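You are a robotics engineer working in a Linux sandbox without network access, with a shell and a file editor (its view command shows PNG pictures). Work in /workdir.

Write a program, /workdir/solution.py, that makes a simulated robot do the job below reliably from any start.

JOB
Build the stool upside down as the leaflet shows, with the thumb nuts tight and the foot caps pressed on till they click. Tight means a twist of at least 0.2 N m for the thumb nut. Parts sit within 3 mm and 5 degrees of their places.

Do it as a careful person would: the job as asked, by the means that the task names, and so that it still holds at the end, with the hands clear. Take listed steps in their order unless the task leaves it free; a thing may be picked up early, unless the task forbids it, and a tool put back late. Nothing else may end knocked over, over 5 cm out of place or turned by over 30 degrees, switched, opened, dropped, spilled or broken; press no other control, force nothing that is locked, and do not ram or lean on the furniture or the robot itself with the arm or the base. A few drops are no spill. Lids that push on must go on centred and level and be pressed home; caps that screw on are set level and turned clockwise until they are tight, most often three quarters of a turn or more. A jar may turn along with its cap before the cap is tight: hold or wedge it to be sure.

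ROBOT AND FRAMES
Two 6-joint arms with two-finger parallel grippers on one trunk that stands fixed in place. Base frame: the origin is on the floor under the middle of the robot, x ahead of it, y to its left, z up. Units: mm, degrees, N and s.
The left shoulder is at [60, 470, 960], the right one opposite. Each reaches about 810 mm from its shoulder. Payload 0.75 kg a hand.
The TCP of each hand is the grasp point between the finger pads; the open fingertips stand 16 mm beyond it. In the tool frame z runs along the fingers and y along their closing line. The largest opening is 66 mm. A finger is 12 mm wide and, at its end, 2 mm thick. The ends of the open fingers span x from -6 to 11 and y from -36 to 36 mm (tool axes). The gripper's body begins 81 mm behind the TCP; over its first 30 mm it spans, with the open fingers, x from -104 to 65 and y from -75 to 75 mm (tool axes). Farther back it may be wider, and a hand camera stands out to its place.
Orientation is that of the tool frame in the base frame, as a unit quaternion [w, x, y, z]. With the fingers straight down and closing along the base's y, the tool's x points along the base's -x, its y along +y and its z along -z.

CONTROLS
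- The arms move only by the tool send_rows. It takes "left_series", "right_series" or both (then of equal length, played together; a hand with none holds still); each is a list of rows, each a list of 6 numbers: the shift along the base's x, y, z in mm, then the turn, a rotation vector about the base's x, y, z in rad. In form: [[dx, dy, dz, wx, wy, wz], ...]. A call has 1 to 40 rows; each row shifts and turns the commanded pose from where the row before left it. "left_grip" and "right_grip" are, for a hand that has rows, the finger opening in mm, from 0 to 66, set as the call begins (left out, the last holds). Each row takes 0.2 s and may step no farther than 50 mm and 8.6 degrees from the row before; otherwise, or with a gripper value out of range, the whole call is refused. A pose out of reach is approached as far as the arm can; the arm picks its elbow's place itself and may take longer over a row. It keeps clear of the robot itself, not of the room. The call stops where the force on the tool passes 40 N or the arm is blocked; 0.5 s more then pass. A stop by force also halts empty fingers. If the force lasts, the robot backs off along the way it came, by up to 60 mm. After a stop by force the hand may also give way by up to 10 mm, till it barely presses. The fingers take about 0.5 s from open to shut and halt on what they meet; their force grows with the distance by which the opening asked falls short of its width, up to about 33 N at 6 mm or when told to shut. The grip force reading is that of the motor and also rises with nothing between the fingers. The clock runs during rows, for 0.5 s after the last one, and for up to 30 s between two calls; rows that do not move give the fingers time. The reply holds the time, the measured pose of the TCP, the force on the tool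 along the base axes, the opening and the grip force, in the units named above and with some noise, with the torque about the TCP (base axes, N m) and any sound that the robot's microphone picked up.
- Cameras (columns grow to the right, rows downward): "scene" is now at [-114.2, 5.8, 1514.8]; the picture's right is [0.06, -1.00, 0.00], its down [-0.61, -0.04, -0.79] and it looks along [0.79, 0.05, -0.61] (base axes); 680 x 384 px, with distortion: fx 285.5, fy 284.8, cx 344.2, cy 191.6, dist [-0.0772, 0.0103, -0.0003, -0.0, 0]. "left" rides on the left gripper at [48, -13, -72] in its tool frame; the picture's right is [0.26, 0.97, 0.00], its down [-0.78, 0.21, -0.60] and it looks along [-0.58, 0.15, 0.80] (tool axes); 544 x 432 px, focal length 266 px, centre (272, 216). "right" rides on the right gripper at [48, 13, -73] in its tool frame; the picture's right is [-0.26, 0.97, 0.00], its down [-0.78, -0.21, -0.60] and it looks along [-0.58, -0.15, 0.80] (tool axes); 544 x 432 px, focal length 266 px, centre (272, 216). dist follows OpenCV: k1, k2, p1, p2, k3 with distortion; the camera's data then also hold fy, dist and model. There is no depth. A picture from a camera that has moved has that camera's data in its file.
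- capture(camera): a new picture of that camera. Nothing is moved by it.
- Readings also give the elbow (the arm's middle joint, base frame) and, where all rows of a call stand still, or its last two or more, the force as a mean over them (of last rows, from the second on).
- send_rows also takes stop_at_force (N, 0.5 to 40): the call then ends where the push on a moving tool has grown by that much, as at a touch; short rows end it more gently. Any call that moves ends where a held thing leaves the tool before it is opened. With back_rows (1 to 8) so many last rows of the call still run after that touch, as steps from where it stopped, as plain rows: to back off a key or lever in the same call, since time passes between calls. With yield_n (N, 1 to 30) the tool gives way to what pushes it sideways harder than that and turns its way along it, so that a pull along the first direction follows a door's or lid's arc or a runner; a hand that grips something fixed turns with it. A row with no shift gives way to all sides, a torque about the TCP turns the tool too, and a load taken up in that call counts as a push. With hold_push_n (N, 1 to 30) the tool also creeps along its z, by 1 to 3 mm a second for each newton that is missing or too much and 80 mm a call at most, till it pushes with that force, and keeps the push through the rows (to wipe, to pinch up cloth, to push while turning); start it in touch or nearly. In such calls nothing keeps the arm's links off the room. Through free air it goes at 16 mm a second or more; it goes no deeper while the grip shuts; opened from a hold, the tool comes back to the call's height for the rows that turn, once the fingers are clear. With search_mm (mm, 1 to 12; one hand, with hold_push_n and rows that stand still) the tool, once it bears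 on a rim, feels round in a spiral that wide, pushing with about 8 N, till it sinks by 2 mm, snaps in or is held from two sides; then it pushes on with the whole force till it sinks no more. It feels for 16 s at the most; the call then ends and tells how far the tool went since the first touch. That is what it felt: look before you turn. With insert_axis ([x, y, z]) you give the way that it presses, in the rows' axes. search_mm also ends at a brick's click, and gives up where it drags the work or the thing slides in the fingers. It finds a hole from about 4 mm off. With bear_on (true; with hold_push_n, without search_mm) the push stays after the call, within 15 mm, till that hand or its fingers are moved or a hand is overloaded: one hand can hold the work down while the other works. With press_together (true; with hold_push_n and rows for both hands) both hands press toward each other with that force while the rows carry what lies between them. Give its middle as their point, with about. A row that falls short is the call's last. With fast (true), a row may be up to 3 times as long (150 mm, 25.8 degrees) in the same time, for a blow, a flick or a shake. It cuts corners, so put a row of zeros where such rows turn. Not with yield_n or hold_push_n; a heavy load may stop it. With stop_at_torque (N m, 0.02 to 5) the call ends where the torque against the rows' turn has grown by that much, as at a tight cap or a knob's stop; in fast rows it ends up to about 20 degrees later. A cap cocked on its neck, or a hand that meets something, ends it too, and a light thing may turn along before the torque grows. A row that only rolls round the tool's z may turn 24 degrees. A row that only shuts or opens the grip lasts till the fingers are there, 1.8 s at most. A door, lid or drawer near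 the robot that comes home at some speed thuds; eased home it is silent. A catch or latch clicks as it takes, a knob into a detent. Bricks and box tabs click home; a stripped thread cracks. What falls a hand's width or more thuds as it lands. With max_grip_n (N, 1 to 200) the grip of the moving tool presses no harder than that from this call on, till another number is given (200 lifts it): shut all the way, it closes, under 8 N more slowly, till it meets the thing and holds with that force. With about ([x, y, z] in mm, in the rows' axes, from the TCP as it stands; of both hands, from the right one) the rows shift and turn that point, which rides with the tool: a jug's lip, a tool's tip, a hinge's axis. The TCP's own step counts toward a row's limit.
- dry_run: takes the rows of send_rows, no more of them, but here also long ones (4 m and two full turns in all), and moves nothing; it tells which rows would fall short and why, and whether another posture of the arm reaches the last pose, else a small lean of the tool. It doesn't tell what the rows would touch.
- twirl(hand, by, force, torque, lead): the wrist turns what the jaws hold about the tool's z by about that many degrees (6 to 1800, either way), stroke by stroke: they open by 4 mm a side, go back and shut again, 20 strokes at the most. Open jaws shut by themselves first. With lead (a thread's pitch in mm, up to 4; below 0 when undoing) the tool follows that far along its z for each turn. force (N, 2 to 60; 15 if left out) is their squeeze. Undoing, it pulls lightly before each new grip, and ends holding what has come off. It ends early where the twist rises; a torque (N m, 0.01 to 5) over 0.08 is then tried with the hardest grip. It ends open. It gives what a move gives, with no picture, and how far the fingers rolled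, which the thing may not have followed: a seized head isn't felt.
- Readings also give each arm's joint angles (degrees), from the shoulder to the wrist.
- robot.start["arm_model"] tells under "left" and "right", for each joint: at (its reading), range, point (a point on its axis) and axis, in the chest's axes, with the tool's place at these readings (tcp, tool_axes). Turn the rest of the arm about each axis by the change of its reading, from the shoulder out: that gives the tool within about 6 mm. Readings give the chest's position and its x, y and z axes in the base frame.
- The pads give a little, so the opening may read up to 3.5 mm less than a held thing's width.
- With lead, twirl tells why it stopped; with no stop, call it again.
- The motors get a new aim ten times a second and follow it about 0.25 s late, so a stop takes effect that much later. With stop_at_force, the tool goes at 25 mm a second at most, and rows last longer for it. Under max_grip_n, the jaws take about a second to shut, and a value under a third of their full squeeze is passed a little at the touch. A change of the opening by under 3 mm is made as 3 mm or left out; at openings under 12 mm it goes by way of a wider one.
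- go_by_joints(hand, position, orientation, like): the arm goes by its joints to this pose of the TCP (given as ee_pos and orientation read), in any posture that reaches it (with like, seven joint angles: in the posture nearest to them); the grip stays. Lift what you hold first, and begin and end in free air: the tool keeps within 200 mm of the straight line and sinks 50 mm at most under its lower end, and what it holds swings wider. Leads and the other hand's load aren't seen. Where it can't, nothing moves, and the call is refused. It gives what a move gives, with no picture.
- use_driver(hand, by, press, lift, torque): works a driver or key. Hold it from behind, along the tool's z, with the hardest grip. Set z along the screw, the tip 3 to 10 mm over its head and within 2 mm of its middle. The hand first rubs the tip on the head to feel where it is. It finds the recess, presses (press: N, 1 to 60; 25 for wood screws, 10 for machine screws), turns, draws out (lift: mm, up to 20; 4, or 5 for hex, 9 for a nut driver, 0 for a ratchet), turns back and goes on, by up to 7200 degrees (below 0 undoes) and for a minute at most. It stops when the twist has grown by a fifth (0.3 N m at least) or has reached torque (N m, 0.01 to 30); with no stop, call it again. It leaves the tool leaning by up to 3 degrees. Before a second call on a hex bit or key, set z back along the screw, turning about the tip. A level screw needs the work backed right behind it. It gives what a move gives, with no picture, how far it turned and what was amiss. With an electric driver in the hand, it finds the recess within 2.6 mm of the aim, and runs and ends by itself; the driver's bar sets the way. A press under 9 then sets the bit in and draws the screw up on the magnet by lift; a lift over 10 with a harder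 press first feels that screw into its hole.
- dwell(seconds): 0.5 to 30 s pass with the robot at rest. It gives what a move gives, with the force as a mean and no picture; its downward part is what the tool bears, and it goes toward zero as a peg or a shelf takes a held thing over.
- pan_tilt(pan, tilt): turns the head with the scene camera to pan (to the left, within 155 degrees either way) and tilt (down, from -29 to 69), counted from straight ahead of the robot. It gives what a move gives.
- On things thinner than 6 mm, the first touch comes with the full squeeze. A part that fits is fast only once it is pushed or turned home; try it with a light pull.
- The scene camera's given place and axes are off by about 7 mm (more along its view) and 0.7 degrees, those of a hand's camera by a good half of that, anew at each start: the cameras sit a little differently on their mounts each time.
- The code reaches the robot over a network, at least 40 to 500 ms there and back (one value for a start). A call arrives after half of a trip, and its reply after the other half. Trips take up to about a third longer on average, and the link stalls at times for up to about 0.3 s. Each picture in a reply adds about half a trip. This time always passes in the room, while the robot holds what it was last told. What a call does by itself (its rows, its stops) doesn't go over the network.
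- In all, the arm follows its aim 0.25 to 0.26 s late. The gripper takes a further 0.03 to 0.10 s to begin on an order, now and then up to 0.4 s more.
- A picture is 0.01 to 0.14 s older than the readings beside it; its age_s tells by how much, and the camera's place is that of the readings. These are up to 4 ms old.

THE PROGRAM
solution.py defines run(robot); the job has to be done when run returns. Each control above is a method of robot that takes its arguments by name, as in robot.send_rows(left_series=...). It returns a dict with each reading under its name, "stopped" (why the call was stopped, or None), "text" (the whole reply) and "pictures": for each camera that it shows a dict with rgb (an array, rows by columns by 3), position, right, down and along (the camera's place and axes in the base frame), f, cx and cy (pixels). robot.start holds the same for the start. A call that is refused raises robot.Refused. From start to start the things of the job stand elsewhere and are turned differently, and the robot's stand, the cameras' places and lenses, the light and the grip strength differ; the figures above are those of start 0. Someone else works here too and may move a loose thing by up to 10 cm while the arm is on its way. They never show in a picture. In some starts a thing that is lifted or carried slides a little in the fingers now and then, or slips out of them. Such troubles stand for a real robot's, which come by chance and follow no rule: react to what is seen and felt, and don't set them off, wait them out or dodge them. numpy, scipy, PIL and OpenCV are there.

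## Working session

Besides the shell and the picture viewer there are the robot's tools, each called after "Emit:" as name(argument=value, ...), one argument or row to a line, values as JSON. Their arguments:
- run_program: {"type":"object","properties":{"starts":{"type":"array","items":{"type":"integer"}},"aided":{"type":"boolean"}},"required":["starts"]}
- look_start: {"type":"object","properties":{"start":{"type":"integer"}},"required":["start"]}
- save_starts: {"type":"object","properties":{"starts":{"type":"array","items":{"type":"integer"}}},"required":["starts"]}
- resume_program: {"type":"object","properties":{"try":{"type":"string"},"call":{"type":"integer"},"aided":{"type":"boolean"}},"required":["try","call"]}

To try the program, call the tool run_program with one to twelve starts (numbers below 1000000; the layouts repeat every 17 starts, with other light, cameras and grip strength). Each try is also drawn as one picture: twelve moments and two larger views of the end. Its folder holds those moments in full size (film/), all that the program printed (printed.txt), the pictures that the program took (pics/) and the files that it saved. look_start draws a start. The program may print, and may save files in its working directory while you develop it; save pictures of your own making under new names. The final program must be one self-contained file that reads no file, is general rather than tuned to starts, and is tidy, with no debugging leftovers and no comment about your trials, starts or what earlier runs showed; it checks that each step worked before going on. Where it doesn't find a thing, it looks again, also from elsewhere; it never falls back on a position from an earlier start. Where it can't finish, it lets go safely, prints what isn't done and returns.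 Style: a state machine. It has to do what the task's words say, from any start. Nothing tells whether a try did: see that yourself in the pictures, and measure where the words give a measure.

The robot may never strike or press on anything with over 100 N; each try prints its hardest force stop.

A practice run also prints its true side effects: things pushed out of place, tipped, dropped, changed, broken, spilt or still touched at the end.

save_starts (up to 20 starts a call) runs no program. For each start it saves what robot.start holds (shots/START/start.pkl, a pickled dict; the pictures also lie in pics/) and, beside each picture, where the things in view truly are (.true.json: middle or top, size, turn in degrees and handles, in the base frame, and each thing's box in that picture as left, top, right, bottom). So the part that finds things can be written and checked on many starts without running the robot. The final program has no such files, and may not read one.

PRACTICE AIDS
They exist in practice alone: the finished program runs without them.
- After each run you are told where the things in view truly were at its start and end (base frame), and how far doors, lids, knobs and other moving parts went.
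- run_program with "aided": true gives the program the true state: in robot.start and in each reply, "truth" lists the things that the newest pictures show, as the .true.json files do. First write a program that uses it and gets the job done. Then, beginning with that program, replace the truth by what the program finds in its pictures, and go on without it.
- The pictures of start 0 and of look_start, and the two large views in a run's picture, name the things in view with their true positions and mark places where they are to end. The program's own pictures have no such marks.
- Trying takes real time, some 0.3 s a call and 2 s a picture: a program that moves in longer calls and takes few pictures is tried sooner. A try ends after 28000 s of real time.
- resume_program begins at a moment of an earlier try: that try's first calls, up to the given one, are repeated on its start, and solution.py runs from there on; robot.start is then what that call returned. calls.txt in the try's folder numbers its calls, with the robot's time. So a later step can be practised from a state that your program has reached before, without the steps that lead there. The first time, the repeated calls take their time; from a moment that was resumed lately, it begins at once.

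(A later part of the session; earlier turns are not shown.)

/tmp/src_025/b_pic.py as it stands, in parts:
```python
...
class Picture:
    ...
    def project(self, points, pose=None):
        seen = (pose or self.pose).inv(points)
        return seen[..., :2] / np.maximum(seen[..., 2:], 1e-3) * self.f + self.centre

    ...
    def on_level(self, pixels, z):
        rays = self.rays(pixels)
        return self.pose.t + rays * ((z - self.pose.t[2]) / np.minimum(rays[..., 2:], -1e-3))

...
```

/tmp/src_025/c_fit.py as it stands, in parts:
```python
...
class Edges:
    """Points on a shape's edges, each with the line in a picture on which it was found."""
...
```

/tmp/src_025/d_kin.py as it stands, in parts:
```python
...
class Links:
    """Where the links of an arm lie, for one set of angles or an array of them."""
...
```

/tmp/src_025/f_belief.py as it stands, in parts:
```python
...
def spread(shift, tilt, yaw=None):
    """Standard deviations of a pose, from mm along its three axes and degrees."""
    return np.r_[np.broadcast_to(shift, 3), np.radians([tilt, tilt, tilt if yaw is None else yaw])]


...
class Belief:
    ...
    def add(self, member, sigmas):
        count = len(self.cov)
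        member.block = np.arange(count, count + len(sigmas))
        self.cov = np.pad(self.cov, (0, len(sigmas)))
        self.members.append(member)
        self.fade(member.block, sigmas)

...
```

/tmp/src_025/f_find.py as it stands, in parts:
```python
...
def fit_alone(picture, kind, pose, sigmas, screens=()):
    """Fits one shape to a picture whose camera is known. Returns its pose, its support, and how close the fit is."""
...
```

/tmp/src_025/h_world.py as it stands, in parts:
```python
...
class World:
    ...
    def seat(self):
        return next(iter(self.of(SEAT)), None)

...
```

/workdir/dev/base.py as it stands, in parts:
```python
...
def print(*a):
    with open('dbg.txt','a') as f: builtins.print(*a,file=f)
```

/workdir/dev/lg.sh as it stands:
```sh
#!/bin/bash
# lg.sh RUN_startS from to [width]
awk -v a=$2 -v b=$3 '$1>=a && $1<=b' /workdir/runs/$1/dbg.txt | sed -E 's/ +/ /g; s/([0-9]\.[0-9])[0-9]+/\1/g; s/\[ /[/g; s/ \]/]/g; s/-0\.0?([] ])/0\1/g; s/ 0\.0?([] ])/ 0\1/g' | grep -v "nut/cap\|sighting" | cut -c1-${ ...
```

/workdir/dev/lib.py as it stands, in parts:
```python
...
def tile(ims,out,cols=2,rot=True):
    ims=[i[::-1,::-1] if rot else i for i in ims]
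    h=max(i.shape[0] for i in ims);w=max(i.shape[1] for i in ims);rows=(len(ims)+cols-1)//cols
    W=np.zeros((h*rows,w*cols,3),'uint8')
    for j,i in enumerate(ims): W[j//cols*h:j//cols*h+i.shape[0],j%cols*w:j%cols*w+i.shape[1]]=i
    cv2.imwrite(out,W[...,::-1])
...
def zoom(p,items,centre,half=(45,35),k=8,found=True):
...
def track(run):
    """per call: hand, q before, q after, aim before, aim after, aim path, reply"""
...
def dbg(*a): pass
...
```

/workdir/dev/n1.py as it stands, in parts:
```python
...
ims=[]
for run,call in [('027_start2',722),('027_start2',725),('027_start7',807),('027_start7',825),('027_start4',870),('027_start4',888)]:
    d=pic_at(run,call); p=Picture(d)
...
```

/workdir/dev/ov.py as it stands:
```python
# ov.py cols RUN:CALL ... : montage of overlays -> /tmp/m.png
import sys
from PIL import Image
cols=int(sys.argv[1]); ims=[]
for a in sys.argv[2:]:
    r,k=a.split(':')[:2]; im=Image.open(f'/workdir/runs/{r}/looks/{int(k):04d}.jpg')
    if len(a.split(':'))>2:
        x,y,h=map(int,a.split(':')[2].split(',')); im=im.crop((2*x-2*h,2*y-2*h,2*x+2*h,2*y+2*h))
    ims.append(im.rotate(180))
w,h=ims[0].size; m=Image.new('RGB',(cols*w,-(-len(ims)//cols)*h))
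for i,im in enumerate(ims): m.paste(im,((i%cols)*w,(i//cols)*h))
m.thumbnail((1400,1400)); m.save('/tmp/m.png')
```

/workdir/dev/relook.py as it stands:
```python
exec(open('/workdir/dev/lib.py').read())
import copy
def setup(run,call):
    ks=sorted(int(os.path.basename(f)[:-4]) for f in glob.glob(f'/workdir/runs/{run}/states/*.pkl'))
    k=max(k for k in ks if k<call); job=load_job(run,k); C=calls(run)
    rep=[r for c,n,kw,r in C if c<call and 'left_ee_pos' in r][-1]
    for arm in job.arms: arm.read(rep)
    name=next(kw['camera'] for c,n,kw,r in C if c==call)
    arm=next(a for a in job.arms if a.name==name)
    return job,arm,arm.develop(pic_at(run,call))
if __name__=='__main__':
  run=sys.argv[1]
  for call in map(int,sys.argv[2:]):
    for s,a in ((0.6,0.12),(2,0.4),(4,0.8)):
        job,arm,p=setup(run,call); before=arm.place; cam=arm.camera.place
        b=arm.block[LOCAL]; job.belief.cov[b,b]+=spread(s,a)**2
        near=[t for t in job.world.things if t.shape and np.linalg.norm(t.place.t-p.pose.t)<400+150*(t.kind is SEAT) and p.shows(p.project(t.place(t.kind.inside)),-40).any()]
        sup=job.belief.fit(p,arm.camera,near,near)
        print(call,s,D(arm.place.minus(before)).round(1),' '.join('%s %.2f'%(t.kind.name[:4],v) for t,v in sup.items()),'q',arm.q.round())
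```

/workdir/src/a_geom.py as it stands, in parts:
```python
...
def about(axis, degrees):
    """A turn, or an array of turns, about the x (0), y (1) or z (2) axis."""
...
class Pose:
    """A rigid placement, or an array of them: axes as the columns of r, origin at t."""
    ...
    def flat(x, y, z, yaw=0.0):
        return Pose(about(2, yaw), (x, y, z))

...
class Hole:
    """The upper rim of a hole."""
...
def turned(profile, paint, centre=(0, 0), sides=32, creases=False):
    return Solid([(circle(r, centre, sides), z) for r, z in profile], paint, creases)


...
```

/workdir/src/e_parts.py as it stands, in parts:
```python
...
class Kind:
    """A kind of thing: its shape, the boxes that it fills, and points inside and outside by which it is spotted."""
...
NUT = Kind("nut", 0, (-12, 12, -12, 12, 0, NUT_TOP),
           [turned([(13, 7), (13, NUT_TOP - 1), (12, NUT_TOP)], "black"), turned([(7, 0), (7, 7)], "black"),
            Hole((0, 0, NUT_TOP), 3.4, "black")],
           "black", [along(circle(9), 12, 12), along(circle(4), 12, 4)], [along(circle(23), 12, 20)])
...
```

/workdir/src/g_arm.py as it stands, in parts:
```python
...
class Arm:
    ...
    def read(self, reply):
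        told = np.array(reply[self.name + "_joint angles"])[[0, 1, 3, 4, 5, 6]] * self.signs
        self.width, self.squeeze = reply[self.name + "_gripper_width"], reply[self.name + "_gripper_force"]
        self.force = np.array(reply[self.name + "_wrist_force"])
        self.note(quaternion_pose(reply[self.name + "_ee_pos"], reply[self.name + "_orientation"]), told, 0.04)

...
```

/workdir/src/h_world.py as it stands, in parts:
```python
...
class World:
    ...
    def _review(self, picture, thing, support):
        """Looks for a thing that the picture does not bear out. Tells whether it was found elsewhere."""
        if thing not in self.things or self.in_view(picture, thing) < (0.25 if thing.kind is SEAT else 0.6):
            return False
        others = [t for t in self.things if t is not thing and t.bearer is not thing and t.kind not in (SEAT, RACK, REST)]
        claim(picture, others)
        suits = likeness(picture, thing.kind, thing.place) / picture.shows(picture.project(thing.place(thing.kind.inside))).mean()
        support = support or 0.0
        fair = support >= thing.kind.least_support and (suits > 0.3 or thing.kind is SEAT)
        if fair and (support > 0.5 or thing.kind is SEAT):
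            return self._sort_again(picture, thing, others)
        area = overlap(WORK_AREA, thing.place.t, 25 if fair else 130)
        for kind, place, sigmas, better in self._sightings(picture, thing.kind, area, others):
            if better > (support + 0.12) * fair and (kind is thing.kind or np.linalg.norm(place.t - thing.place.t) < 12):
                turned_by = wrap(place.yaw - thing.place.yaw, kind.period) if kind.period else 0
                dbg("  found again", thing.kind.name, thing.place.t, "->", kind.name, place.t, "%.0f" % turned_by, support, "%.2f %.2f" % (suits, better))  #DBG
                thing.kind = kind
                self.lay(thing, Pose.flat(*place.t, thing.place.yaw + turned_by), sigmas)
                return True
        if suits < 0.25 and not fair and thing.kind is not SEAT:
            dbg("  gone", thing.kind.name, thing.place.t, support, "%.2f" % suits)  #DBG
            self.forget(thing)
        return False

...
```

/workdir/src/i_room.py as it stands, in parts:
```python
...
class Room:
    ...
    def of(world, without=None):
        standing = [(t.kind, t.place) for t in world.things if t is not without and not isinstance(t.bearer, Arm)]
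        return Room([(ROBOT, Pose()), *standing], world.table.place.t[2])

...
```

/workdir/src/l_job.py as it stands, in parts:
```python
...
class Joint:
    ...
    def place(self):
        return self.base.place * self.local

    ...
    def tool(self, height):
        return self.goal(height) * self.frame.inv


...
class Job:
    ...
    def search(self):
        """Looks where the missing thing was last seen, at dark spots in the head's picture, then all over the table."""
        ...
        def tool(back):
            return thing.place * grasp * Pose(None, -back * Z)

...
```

View /tmp/m.png

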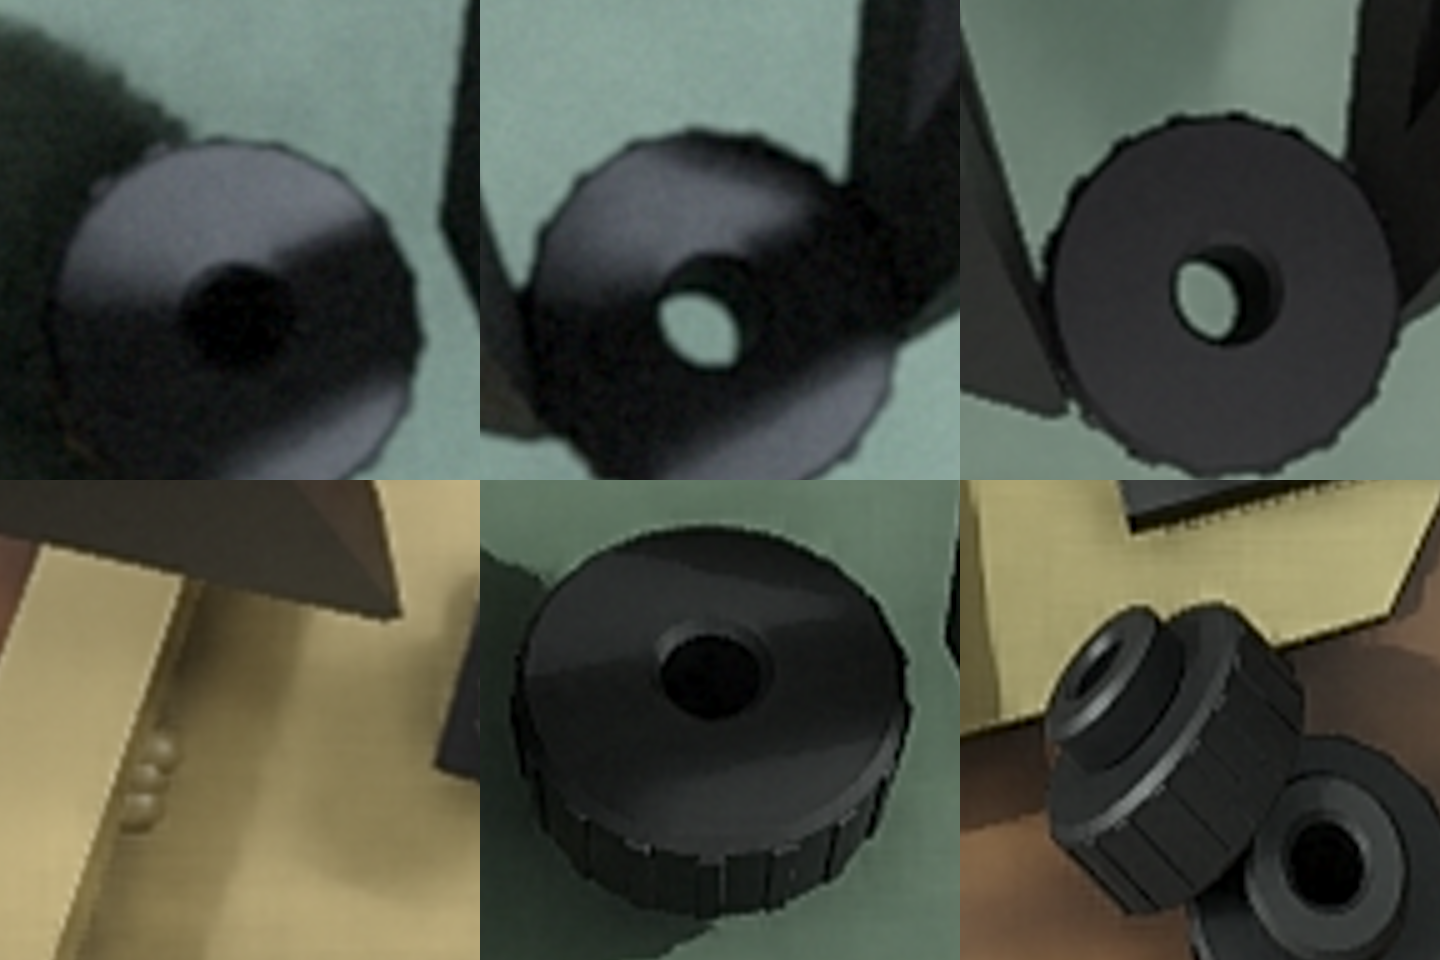

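```bash
cd /workdir; python3 - <<'E'
import json,glob
f=sorted(glob.glob('shots/*/pics/*scene.true.json'))[0]
d=json.load(open(f)); d=d if isinstance(d,list) else d.get('things',d)
seen=set()
for t in d:
    n=t['name'].rstrip('0123456789 ')
    if n not in seen: seen.add(n); print({k:v for k,v in t.items() if k!='box'})
E
ls runs/027_start5 runs/027_start5/film | head -40; tail -5 runs/027_start5/printed.txt
```

```text
{'name': 'stool seat', 'centre': [608.0, 68.0, 761.0], 'size': [300.0, 300.0, 42.0], 'yaw': 87.0, 'tilt': 0, 'foot_top_z': [740.0, 782.0]}
{'name': 'tie strap', 'centre': [506.0, 343.0, 756.0], 'size': [170.0, 24.0, 5.0], 'yaw': -67.0, 'tilt': 0, 'foot_top_z': [754.0, 759.0]}
{'name': 'gold stool leg', 'centre': [711.0, 535.0, 829.0], 'size': [96.0, 96.0, 178.0], 'yaw': -58.0, 'tilt': 0, 'foot_top_z': [740.0, 918.0]}
{'name': 'washer', 'centre': [478.0, -139.0, 759.0], 'size': [20.0, 20.0, 2.0], 'yaw': -97.0, 'tilt': 0, 'foot_top_z': [758.0, 760.0]}
{'name': 'thumb nut', 'centre': [405.0, -149.0, 748.0], 'size': [26.0, 26.0, 17.0], 'yaw': 111.0, 'tilt': 0, 'foot_top_z': [740.0, 757.0]}
{'name': 'foot cap', 'centre': [557.0, 497.0, 752.0], 'size': [22.0, 22.0, 24.0], 'yaw': -13.0, 'tilt': 0, 'foot_top_z': [740.0, 764.0]}
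runs/027_start5:
calls.pkl
calls.txt
dbg.txt
film
film.png
looks
pics
printed.txt
solution.py
start.pkl
states

runs/027_start5/film:
00_0s.png
01_29s.png
02_56s.png
03_100s.png
04_152s.png
05_227s.png
06_289s.png
07_406s.png
08_562s.png
09_730s.png
10_816s.png
11_954s.png
Not done: washer, nut, nut, nut, nut, cap, cap, cap, cap.
```

```bash
cd /workdir; cat > dev/n2.py <<'E'
exec(open('/workdir/dev/relook.py').read().split("if __name__")[0])
import re,functools
calls=functools.lru_cache(1)(calls)
V=[]
for s in (1,2,4,6,7,8,10):
    run=f'027_start{s}'; L=open(f'runs/{run}/dbg.txt').read().splitlines(); on=None
    for l in L:
        w=l.split()
        if len(w)>3 and w[2]=='PICK': on=np.array(re.findall(r'-?\d+\.\d*',l.split('[')[1].split(']')[0]),float) if w[3]=='nut' else None; n=0
        elif 'gripped' in l or 'UPSET' in l: on=None
        elif on is not None and len(w)>2 and w[2]=='look':
            job,arm,p=setup(run,int(w[0])); nut=min(job.world.of(NUT),key=lambda t:np.linalg.norm(t.place.t-on))
            pose,sup,cl=fit_alone(p,NUT,nut.place,spread((3,3,0),0))
            if sup>0.3:
                for k in ('green','wood','gold','steel'): p.paint.pop(k)
                V.append((run,int(w[0]),p,pose))
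print(len(V)); pickle.dump(V,open('/tmp/nutviews.pkl','wb'))
E
time python3 dev/n2.py; ls -la /tmp/nutviews.pkl
```

```text
69
-rw-r--r-- 1 agent agent 632485261 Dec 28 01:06 /tmp/nutviews.pkl
real	0m5.937s
user	0m4.057s
sys	0m1.874s
```

```bash
cd /workdir; cat > dev/n3.py <<'E'
exec(open('/workdir/dev/lib.py').read())
V=pickle.load(open('/tmp/nutviews.pkl','rb'))
def mk(P):
    R,z0,c0,c1,rc,rh,zh,top=P
    k=Kind('nut',0,NUT.boxes,[turned([(R-c0,z0),(R,z0+c0),(R,top-c1),(R-c1,top)],'black'),turned([(rc,0),(rc,z0)],'black'),Hole((0,0,zh),rh,'black')],'black')
    return k
def score(P,sig=(3,3,0)):
    k=mk(P); out=[fit_alone(p,k,pose,spread(sig,0)) for _,_,p,pose in V]
    return np.mean([o[2] for o in out]),np.mean([o[1] for o in out]),np.mean([o[0].t[2]-v[3].t[2] for o,v in zip(out,V)])
P=np.array([13,7,0.01,1,7,3.4,17,17.]); best=score(P); print(best, score(P,(3,3,5)))
for rnd,st in enumerate((1,0.6,0.3)):
    for i,d in enumerate([0.3,1,0.5,0.5,0.7,0.3,0.6,0.4]):
        for sg in (-1,1):
            moved=False
            while True:
                Q=P.copy(); Q[i]+=sg*d*st
                if Q[2]<0.005 or Q[3]<0.005: break
                s=score(Q)
                if s[0]>best[0]+0.001: P,best,moved=Q,s,True
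                else: break
            if moved: break
    print(P,best,score(P,(3,3,5)),flush=True)
E
time python3 dev/n3.py
```

```text
(np.float64(0.2921293390214494), np.float64(0.6168391847022427), np.float64(-2.8833618262728705e-13)) (np.float64(0.3242265052048774), np.float64(0.6339171975891746), np.float64(-1.437705911908792))
[12.7   7.    0.01  0.5   7.    3.4  17.   17.  ] (np.float64(0.3042108579222031), np.float64(0.607397901289357), np.float64(1.268679203560063e-13)) (np.float64(0.3320165555977327), np.float64(0.6393128635762075), np.float64(-0.39410300304937174))
[12.7   7.    0.01  0.2   7.    3.58 17.   17.  ] (np.float64(0.31554934224249054), np.float64(0.6259585808230814), np.float64(-1.9771623951585396e-13)) (np.float64(0.33036300491519793), np.float64(0.6556311637761818), np.float64(-1.0641092177744738))
[12.7   7.    0.01  0.2   7.    3.49 17.   17.12] (np.float64(0.31964649261623884), np.float64(0.6320412936276588), np.float64(-1.4828717963689048e-13)) (np.float64(0.3416920805844128), np.float64(0.6559780926346345), np.float64(-0.9815910937324087))
real	0m25.127s
user	0m24.772s
sys	0m0.359s
```

```bash
cd /workdir; cat > dev/n4.py <<'E'
exec(open('/workdir/dev/n3.py').read().split("P=np.array([13")[0])
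k=mk([12.7,7,0.01,0.6,7,3.5,17,17]); ims=[]
for run,c,p,pose in V[1::6]:
    q,s,cl=fit_alone(p,k,pose,spread((3,3,0),0)); e=Edges(p,k.shape,q,3,step=2.0)
    im=zoom(p,[(e,q)],p.project(q((0,0,10))),(44,44),4); cv2.putText(im,'%.2f'%s,(3,20),0,.6,(255,255,0),1); ims.append(im)
tile(ims,'/tmp/m.png',4,False)
E
python3 dev/n4.py
```

```text
(no output)
```

View /tmp/m.png

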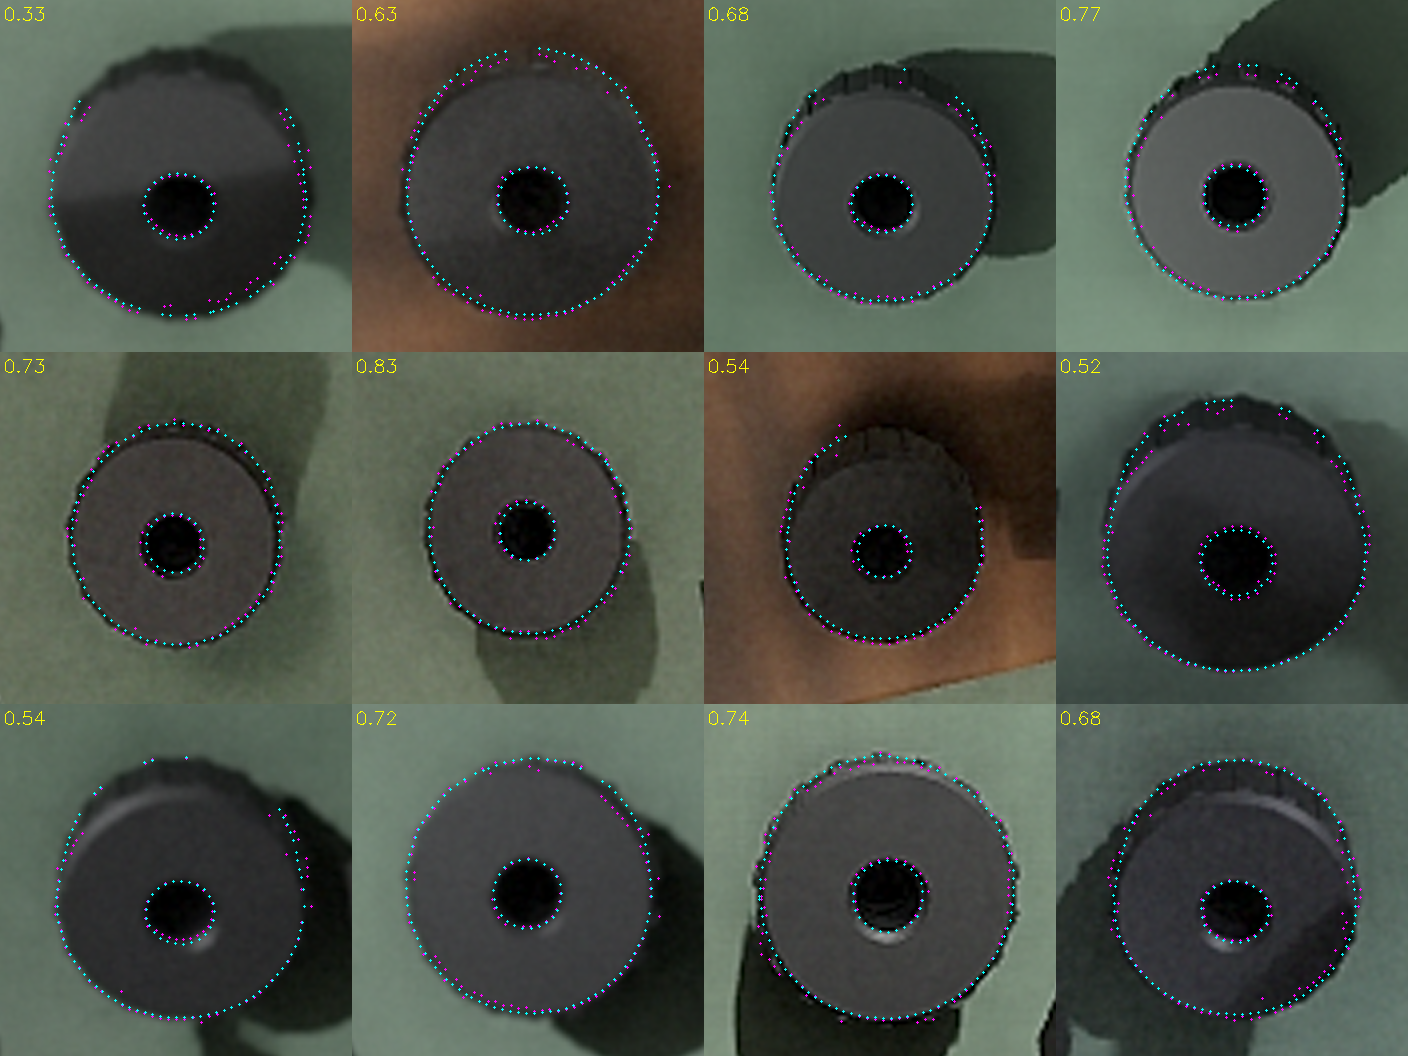

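```bash
cd /workdir; cat > dev/n5.py <<'E'
exec(open('/workdir/dev/relook.py').read().split("if __name__")[0])
def mk(P):
    R,z0,c0,c1,rc,rh,zh,top=P
    return Kind('nut',0,NUT.boxes,[turned([(R-c0,z0),(R,z0+c0),(R,top-c1),(R-c1,top)],'black',creases=True),turned([(rc,0),(rc,z0)],'black',creases=True),Hole((0,0,zh),rh,'black')],'black')
ims=[]
for run,call,px,flip in [('027_start4',858,(240,35),1),('027_start4',888,(236,25),1),('027_start4',858,(59,186),0)]:
    job,arm,p=setup(run,call); p.blocked[:]=0
    z=job.world.seat.place.t[2]+(22 if flip else 32)
    c=p.on_level(np.array([px],float),z+9)[0]
    pose=Pose(about(0,180),(c[0],c[1],z+17)) if flip else Pose.flat(c[0],c[1],z)
    for P in ([12.8,7,0.01,0.6,7,3.5,17,17],[12.9,5,1,1,7.5,3.5,17,17]):
        k=mk(P); q=pose
        for _ in range(3): q,s,cl=fit_alone(p,k,q,spread((3,3,1),0))
        e=Edges(p,k.shape,q,2,step=1.5); e.pixels=p.project(q(e.points))
        im=zoom(p,[(e,q)],p.project(q((0,0,9))),(33,33),7,False); cv2.putText(im,'%.2f %.2f'%(s,cl),(3,20),0,.6,(255,255,0),1); ims.append(im)
tile(ims[::2]+ims[1::2],'/tmp/m.png',3)
E
python3 dev/n5.py
```

```text
(no output)
```

View /tmp/m.png

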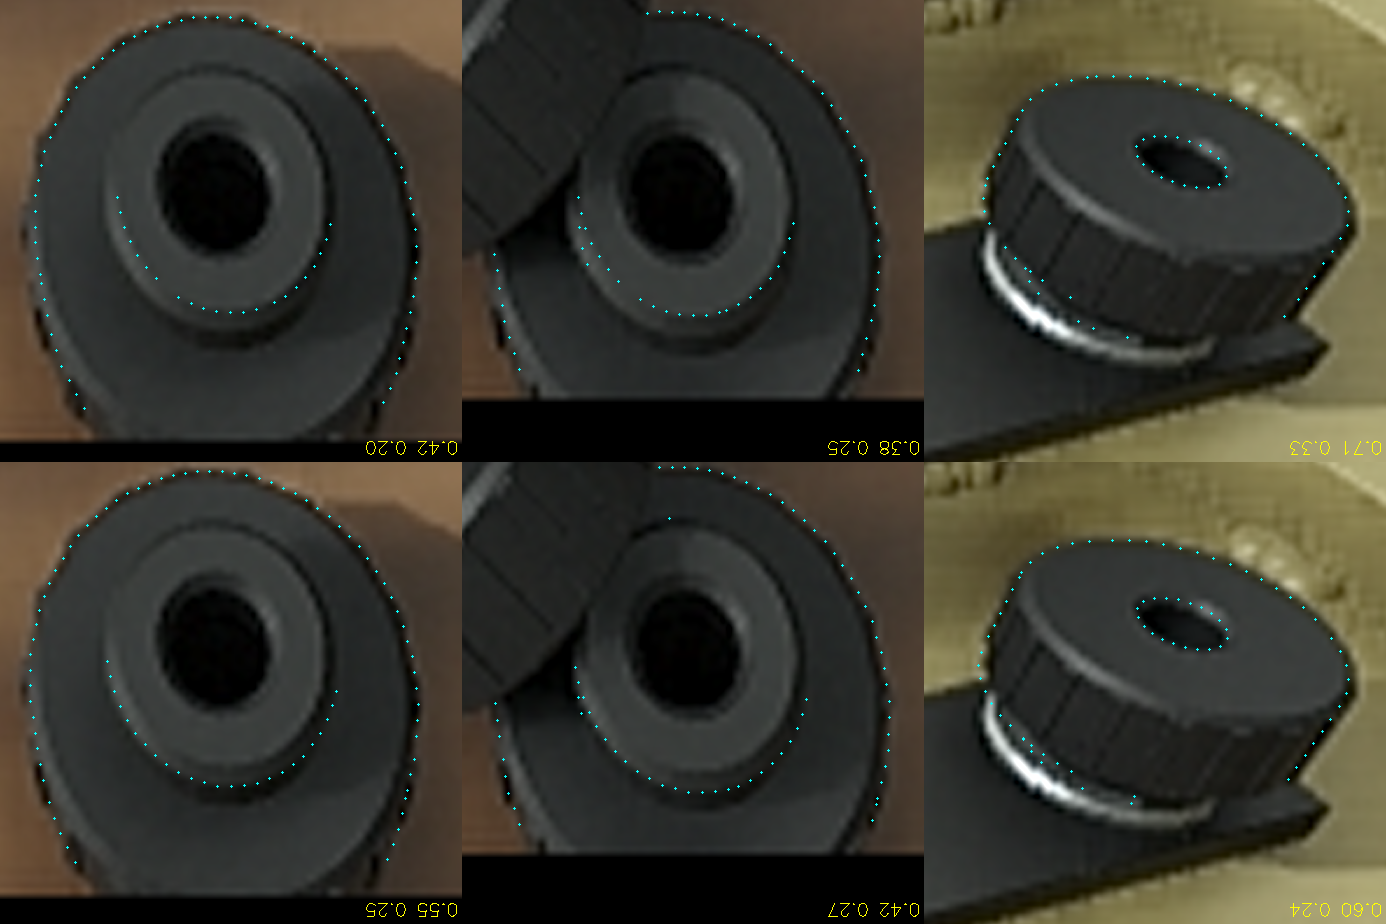

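```bash
cd /workdir; dev/lg.sh 027_start8 1392 1700 160 | grep "new\|gone\|found ag\|sorted\|PICK cap\|UPSET\|gripped\|CHECK cap\|heard" | cut -c1-140 | head -50; grep -h -B3 "left the tool" runs/025_start9/dbg.txt | cut -c1-160 | head -5
```

```text
1393 2304.4 gone cap [567.9 193.5 739.4] 0.3 0.1
1397 2311.1 new cap [454.3 349.7 739.5] -3 0.6
1431 2388.4 new cap [553.4 181.6 739.5] 33 0.7
1431 2388.4 PICK cap [454.9 350.4 739.6] left cost 8.5 tilt 40 to [590.8 121.9 921.6] slot
1439 2398.7 gripped cap 20.9 31.3 [1.6 -0.1 0.3 0.2 0.2 0.4]
1441 2401.1 UPSET FIT Upset('out of reach')
1450 2411.4 PICK cap [457.9 349.6 739.5] left cost 9.6 tilt 35 to [590.8 121.8 921.6] slot
1457 2419.0 gripped cap 20.9 31.3 [-0.5 -0.3 0.5 0 0.2 0.2]
1460 2428.9 >> send_rows ['heard: thud', 'stopped in row 31 (left hand): the held thing left the tool; the commanded pose is now the measure
1461 2429.9 UPSET FIT Upset('stopped in row 31 (left hand): the held thing left the tool; the commanded pose is now the measured one')
1465 2434.7 new cap [702.4 289.7 739.5] -2 0.6
1465 2434.7 PICK cap [282.1 192.7 739.4] left cost 4.4 tilt 0 to [280. 30. 739.5] spot
1472 2448.1 gripped cap 21.1 30.8 [-1.4 -0.7 -0.3 0 0.4 0.1]
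1481 2461.9 PICK cap [276.4 36.5 739.6] right cost 0.7 tilt 0 to [361.1 -146.5 921.4] slot
1493 2484.1 gripped cap 21.1 31.4 [-0.7 0.2 -0.3 -0.7 0.4 -0.1]
1524 2547.9 >> send_rows ['the right tool went since the first touch: [-1.4, -0.3, -18.0]', 'heard: snap', 'stopped in row 3 (right hand): i
1529 2553.2 PICK cap [702.3 290.1 739.6] left cost 12.5 tilt 35 to [591.4 122.0 921.7] slot
1537 2569.3 gripped cap 21.1 30.9 [1.2 1.1 -0.3 0 0.4 0.3]
1658 2780.5 UPSET FIT Upset('the cap does not go on')
 331  558.4   look l [-0.06 -0.13  0.03 -0.02 -0.04 -0.04] seat 0.55 leg 0.59 stra 0.43 stra 0.66 cap 0.49 cap 0.29 | held 0.49411764705882355 [-0.3   0.04  0.6
 331  558.4 === FIT cpu 39 21:45:50
 331  558.4   route l to [599.87 118.25 992.46] q [-40.  48.  34.  24.  70. -45.] length 456 least gap 26.5
 332  561.6     >> send_rows ['stopped in row 9 (left hand): the held thing left the tool; the commanded pose is now the measured one']
 333  562.8 UPSET FIT Upset('stopped in row 9 (left hand): the held thing left the tool; the commanded pose is now the measured one')
```

```bash
cd /workdir; python3 dev/ov.py 3 027_start5:382 027_start5:388 027_start5:392 027_start8:1391 027_start8:1465 027_start8:1393
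```

```text
(no output)
```

View /tmp/m.png

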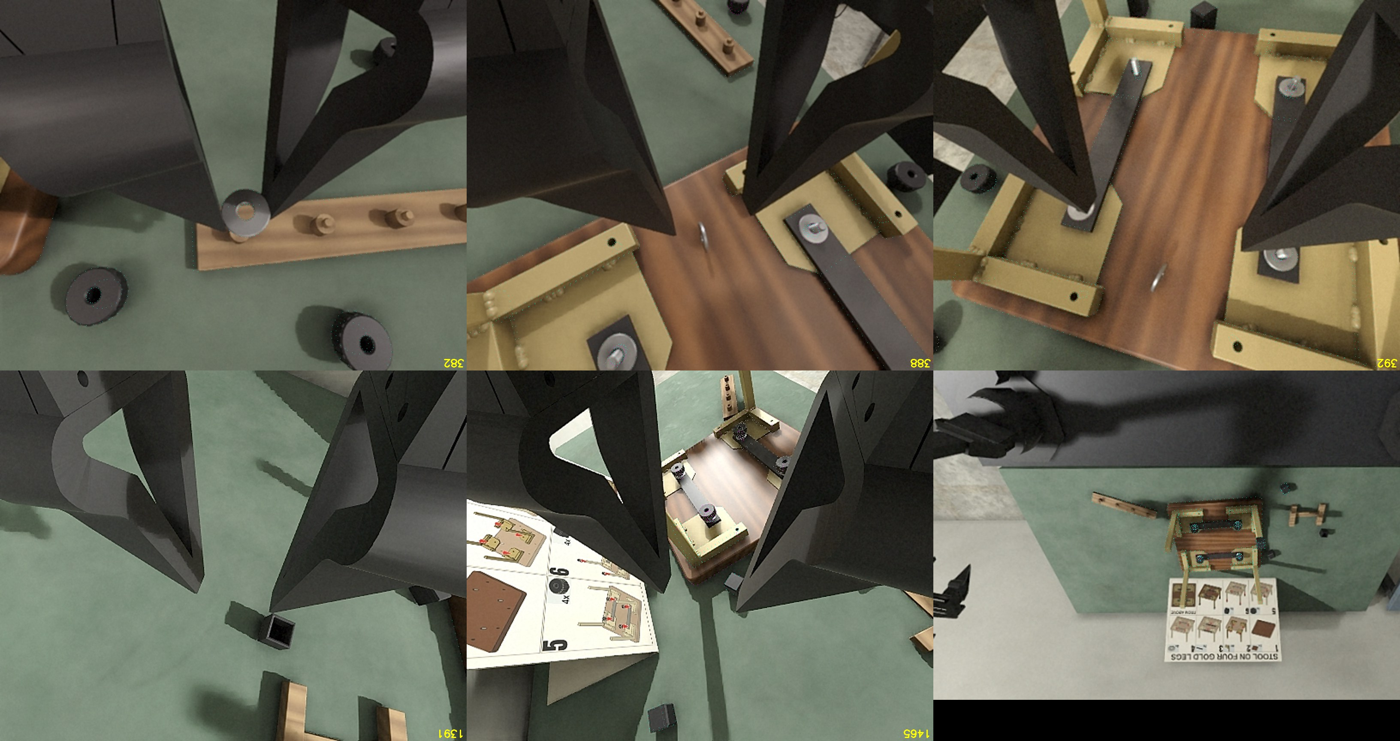

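```bash
cd /workdir; python3 - <<'E'
import re,glob
for d in sorted(glob.glob('runs/02[57]_start*')):
    kind=None
    for l in open(d+'/dbg.txt'):
        w=l.split()
        if len(w)>3 and w[2]=='PICK': kind=w[3]
        m=re.search(r'\| held ([\d.]+) \[(.*?)\]',l)
        if m:
            v=[float(x) for x in m.group(2).split()]
            if max(map(abs,v[:3]))>(2.2 if kind!='leg' else 3.5) or max(map(abs,v[3:]))>5: print(d[5:],w[0],kind,'%.2f'%float(m.group(1)),[round(x,1) for x in v])
E
```

```text
025_start0 34 cap 0.62 [-4.2, 1.3, 4.7, -1.9, -2.5, -0.4]
025_start0 36 cap 0.75 [2.4, -1.4, -4.4, 0.9, 0.9, 1.1]
025_start0 165 leg 0.84 [8.9, -0.3, 5.9, 0.3, 4.8, -0.1]
025_start2 99 leg 0.69 [-6.7, -0.9, -1.8, 0.4, -3.1, 0.2]
025_start2 243 leg 0.80 [-3.1, -0.8, -5.1, 1.4, -2.6, -0.2]
025_start3 178 leg 0.63 [23.8, 1.6, 19.9, -0.7, 12.5, -0.2]
025_start5 72 leg 0.61 [-9.9, -0.1, 0.7, -0.2, -4.0, -0.2]
025_start5 139 leg 0.68 [-12.7, 0.7, 1.6, -0.4, -5.0, -0.3]
025_start5 187 leg 0.50 [-3.1, 0.1, -4.3, 0.1, -2.1, -0.1]
025_start9 101 leg 0.55 [5.4, 0.0, 3.7, 0.1, 3.1, -0.1]
025_start9 310 cap 0.82 [-2.7, 1.2, 5.6, -1.8, 1.7, -1.1]
027_start1 154 leg 0.46 [-4.4, -0.5, -2.1, 0.1, -2.1, 0.2]
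027_start1 164 leg 0.53 [-7.6, -4.8, -5.1, 2.0, -4.1, 0.8]
027_start1 167 leg 0.54 [4.0, 6.1, 3.6, -2.7, 2.3, -1.0]
027_start1 186 leg 0.52 [-3.8, 0.1, -3.2, 0.1, -2.2, -0.2]
027_start1 256 leg 0.56 [4.7, -0.5, 4.6, -0.3, 2.2, 0.5]
027_start1 292 leg 0.46 [-3.6, -0.3, -1.8, 0.1, -1.8, -0.0]
027_start1 332 strap 0.79 [-0.2, 0.0, 3.8, -0.1, 6.9, 0.0]
027_start1 460 washer 0.78 [2.1, 0.7, -3.9, 0.6, -3.2, -0.2]
027_start1 720 nut 0.61 [-0.8, -3.1, 6.0, 7.1, 4.0, 4.0]
027_start1 728 nut 0.64 [0.8, 0.1, -6.2, 2.1, -6.5, 1.2]
027_start1 751 nut 0.68 [-2.1, 2.0, 0.6, -6.3, -7.4, -0.5]
027_start1 760 nut 0.70 [-3.2, -0.4, 2.4, 2.8, -6.5, 0.7]
027_start2 56 nut 0.56 [-0.8, -1.3, 6.7, -0.7, 20.9, 0.9]
027_start2 212 leg 0.49 [12.5, 0.6, -3.1, -0.2, 5.0, 0.2]
027_start2 270 leg 0.63 [-18.4, 0.5, 41.8, 0.0, 0.3, -0.2]
027_start2 327 leg 0.69 [42.0, -1.7, 43.5, 0.2, 25.9, 0.8]
027_start2 444 washer 0.66 [0.3, 0.0, 0.9, -3.7, 11.0, -0.1]
027_start2 725 nut 0.69 [-2.6, -2.4, 5.1, 5.0, -1.4, 2.0]
027_start4 648 nut 0.63 [-3.3, -0.6, 3.8, 0.3, -2.0, -0.8]
027_start6 102 leg 0.65 [-5.3, 4.9, 0.4, -2.1, -2.3, 0.1]
027_start6 315 washer 0.75 [-0.8, 0.1, -0.6, -3.6, -31.2, 0.5]
027_start6 402 washer 0.90 [-2.8, -0.2, -0.4, 0.6, 1.3, -0.1]
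027_start8 51 leg 0.67 [3.9, 1.9, -0.2, -0.8, 1.7, 0.1]
027_start8 86 leg 0.52 [-7.2, 1.3, -1.1, -0.6, -3.1, -0.0]
027_start8 127 leg 0.47 [-5.0, 4.5, -1.2, -2.0, -1.9, 0.1]
027_start8 182 leg 0.42 [-3.7, -0.1, -1.9, 0.0, -1.7, 0.1]
027_start8 233 leg 0.68 [-10.4, -0.2, 1.2, 0.2, -4.1, -0.1]
027_start8 1183 nut 0.54 [4.3, -0.3, -5.1, -0.6, 5.0, -0.7]
027_start8 1187 nut 0.84 [-7.7, 0.2, 6.1, 1.9, -15.2, 0.8]
027_start8 1441 cap 0.93 [1.1, 0.2, 2.9, 2.4, 4.1, -0.4]
```

```bash
cd /workdir; cat > dev/h1.py <<'E'
exec(open('/workdir/dev/lib.py').read())
for run in sys.argv[1:]:
    L=open(f'runs/{run}/dbg.txt').read().splitlines(); kind=None; want={}
    for i,l in enumerate(L):
        w=l.split()
        if len(w)>3 and w[2]=='PICK': kind=w[3]
        if len(w)>3 and w[2]=='===' and w[3] in('FIT','SET_DOWN') and 'route' in L[i+1]: want[int(w[0])]=kind
    T=track(run); out=[]
    for c,k in want.items():
        ts=[t for t in T if c<t['c']<=c+2 and len(t['path'])>5]
        if not ts: continue
        z=np.concatenate([Links(t['sh'],t['path']).tool.t[:,2] for t in ts[:2]])-10-740-(114 if k=='leg' else 0)
        out.append('%s %d/%d/%d'%(k[0],len(z),z.mean(),z.max()))
    print(run,' '.join(out))
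E
python3 dev/h1.py 027_start6 027_start8 027_start2
```

```text
027_start6 l 48/94/104 l 35/102/108 l 39/86/95 l 41/88/109 s 49/106/133 s 23/95/122 w 30/67/76 w 29/69/75 w 19/64/92 w 12/70/75 w 51/104/161 w 14/65/94 w 50/111/129 n 48/131/160 n 21/127/194 n 32/89/111 n 28/91/105 n 11/103/136 c 21/179/241 c 17/178/244 c 16/167/243 c 41/149/169 c 12/215/281
027_start8 l 16/104/115 l 20/99/119 l 40/88/108 l 41/86/104 l 14/94/106 s 33/114/170 s 16/78/87 w 12/85/117 w 28/65/80 w 35/131/149 w 19/125/186 w 41/89/122 n 18/127/173 n 28/126/195 n 33/103/176 n 19/138/209 n 41/94/126 n 49/135/199 n 12/102/116 c 12/176/253 c 41/143/257 c 41/152/258 c 17/118/200 c 20/212/301 c 13/191/254
027_start2 c 14/70/91 n 9/64/73 l 21/76/96 l 66/119/150 l 17/88/102 l 20/119/127 l 55/83/107 l 38/104/143 s 38/109/121 s 16/96/128 w 16/79/99 w 50/80/110 w 23/150/242 w 22/98/144 w 29/98/134 n 17/80/108 n 41/97/111
```

```bash
cd /workdir; python3 - <<'E'
import glob
for d in sorted(glob.glob('runs/027_start*')):
    kind=None; L=open(d+'/dbg.txt').read().splitlines()
    for i,l in enumerate(L):
        w=l.split()
        if len(w)>3 and w[2]=='PICK': kind=w[3]
        if 'first touch' in l or ('>>' in l and 'feel' in l):
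            print(d[9:],kind,w[0],'dt %.0f'%(float(w[1])-float(L[i-1].split()[1])),l.split('touch:')[-1].replace('stopped in row 3','').replace('; the commanded pose is now the measured one','')[:150])
E
sed -n 1,95p src/a_geom.py
```

```text
start6 nut 704 dt 11  [-3.9, -3.9, -4.5]', ' (right hand): it sank and bears again, or is held from two sides']
start6 cap 1160 dt 11  [-0.8, 0.1, -1.8]', 'heard: snap', ' (left hand): it sank and bears again, or is held from two sides']
start6 cap 1187 dt 2  [-0.1, -0.1, -0.9]', 'heard: snap', ' (left hand): it sank and bears again, or is held from two sides']
start6 cap 1213 dt 10  [-0.2, 0.2, -1.8]', 'heard: snap', ' (left hand): it sank and bears again, or is held from two sides']
start6 cap 1261 dt 10  [-0.1, 0.0, -2.3]', 'heard: snap', ' (right hand): it sank and bears again, or is held from two sides']
start8 nut 649 dt 17  [-0.3, -0.3, -0.9]']
start8 nut 774 dt 9  [-0.1, 0.4, -2.6]', ' (right hand): it sank and bears again, or is held from two sides']
start8 cap 1320 dt 18  [0.0, -1.1, -0.1]']
start8 cap 1330 dt 8  [-0.1, 0.1, -1.1]', 'heard: snap', ' (left hand): it sank and bears again, or is held from two sides']
start8 cap 1507 dt 18  [-1.0, 0.1, -0.1]']
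start8 cap 1524 dt 9  [-1.4, -0.3, -18.0]', 'heard: snap', ' (right hand): it sank and bears again, or is held from two sides']
start8 cap 1561 dt 18  [-4.6, -4.8, -0.1]']
start8 cap 1585 dt 18  [-3.7, -4.8, -0.2]']
start8 cap 1607 dt 17  [-2.3, -6.7, -0.3]']
start8 cap 1631 dt 18  [-2.4, -5.5, -0.2]']
start8 cap 1655 dt 17  [-5.9, -2.6, -0.3]']
import contextlib
import enum
import itertools
import math

import cv2
import numpy as np
from scipy import linalg, ndimage, optimize, spatial
from scipy.spatial.transform import Rotation

X, Y, Z = np.eye(3)
TABLE_Z = 740.0


class Upset(Exception):
    """Something has not gone as planned."""


# ---------------------------------------------------------------- geometry

def unit(v):
    return v / np.maximum(np.linalg.norm(v, axis=-1, keepdims=True), 1e-12)


def turn(vector):
    return Rotation.from_rotvec(vector).as_matrix()


def turn_of(matrix):
    return Rotation.from_matrix(matrix).as_rotvec()


def wrap(degrees, period=360.0):
    return (degrees + period / 2) % period - period / 2


def heading(v):
    return np.degrees(np.arctan2(v[..., 1], v[..., 0]))


def sigmoid(x):
    return 0.5 + 0.5 * np.tanh(x / 2)


def about(axis, degrees):
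    """A turn, or an array of turns, about the x (0), y (1) or z (2) axis."""
    angle = np.radians(degrees)
    i, j = (axis + 1) % 3, (axis + 2) % 3
    r = np.zeros(np.shape(angle) + (3, 3))
    r[..., axis, axis] = 1
    r[..., i, i] = r[..., j, j] = np.cos(angle)
    r[..., j, i] = np.sin(angle)
    r[..., i, j] = -r[..., j, i]
    return r


def beyond(value, limit, scale):
    """A cost that is nil up to the limit and grows with the square of the excess."""
    return np.square(np.maximum((value - limit) / scale, 0))


class Pose:
    """A rigid placement, or an array of them: axes as the columns of r, origin at t."""

    def __init__(self, r=None, t=(0, 0, 0)):
        self.r = np.eye(3) if r is None else np.array(r, float)
        self.t = np.array(t, float)

    @staticmethod
    def flat(x, y, z, yaw=0.0):
        return Pose(about(2, yaw), (x, y, z))

    def __mul__(self, other):
        return Pose(self.r @ other.r, (self.r @ other.t[..., None])[..., 0] + self.t)

    def __call__(self, points):
        points = np.asarray(points, float)
        return points @ self.r.swapaxes(-1, -2) + (self.t[..., None, :] if points.ndim > 1 else self.t)

    def __getitem__(self, index):
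        return Pose(self.r[index], np.broadcast_to(self.t, self.r.shape[:-1])[index])

    @property
    def inv(self):
        return Pose(self.r.swapaxes(-1, -2), -(self.t[..., None, :] @ self.r)[..., 0, :])

    @property
    def yaw(self):
        return heading(self.r[..., 0])

    @property
    def lean(self):
        return np.degrees(np.arccos(np.clip(self.r[..., 2, 2], -1, 1)))

    def shifted(self, shift):
```

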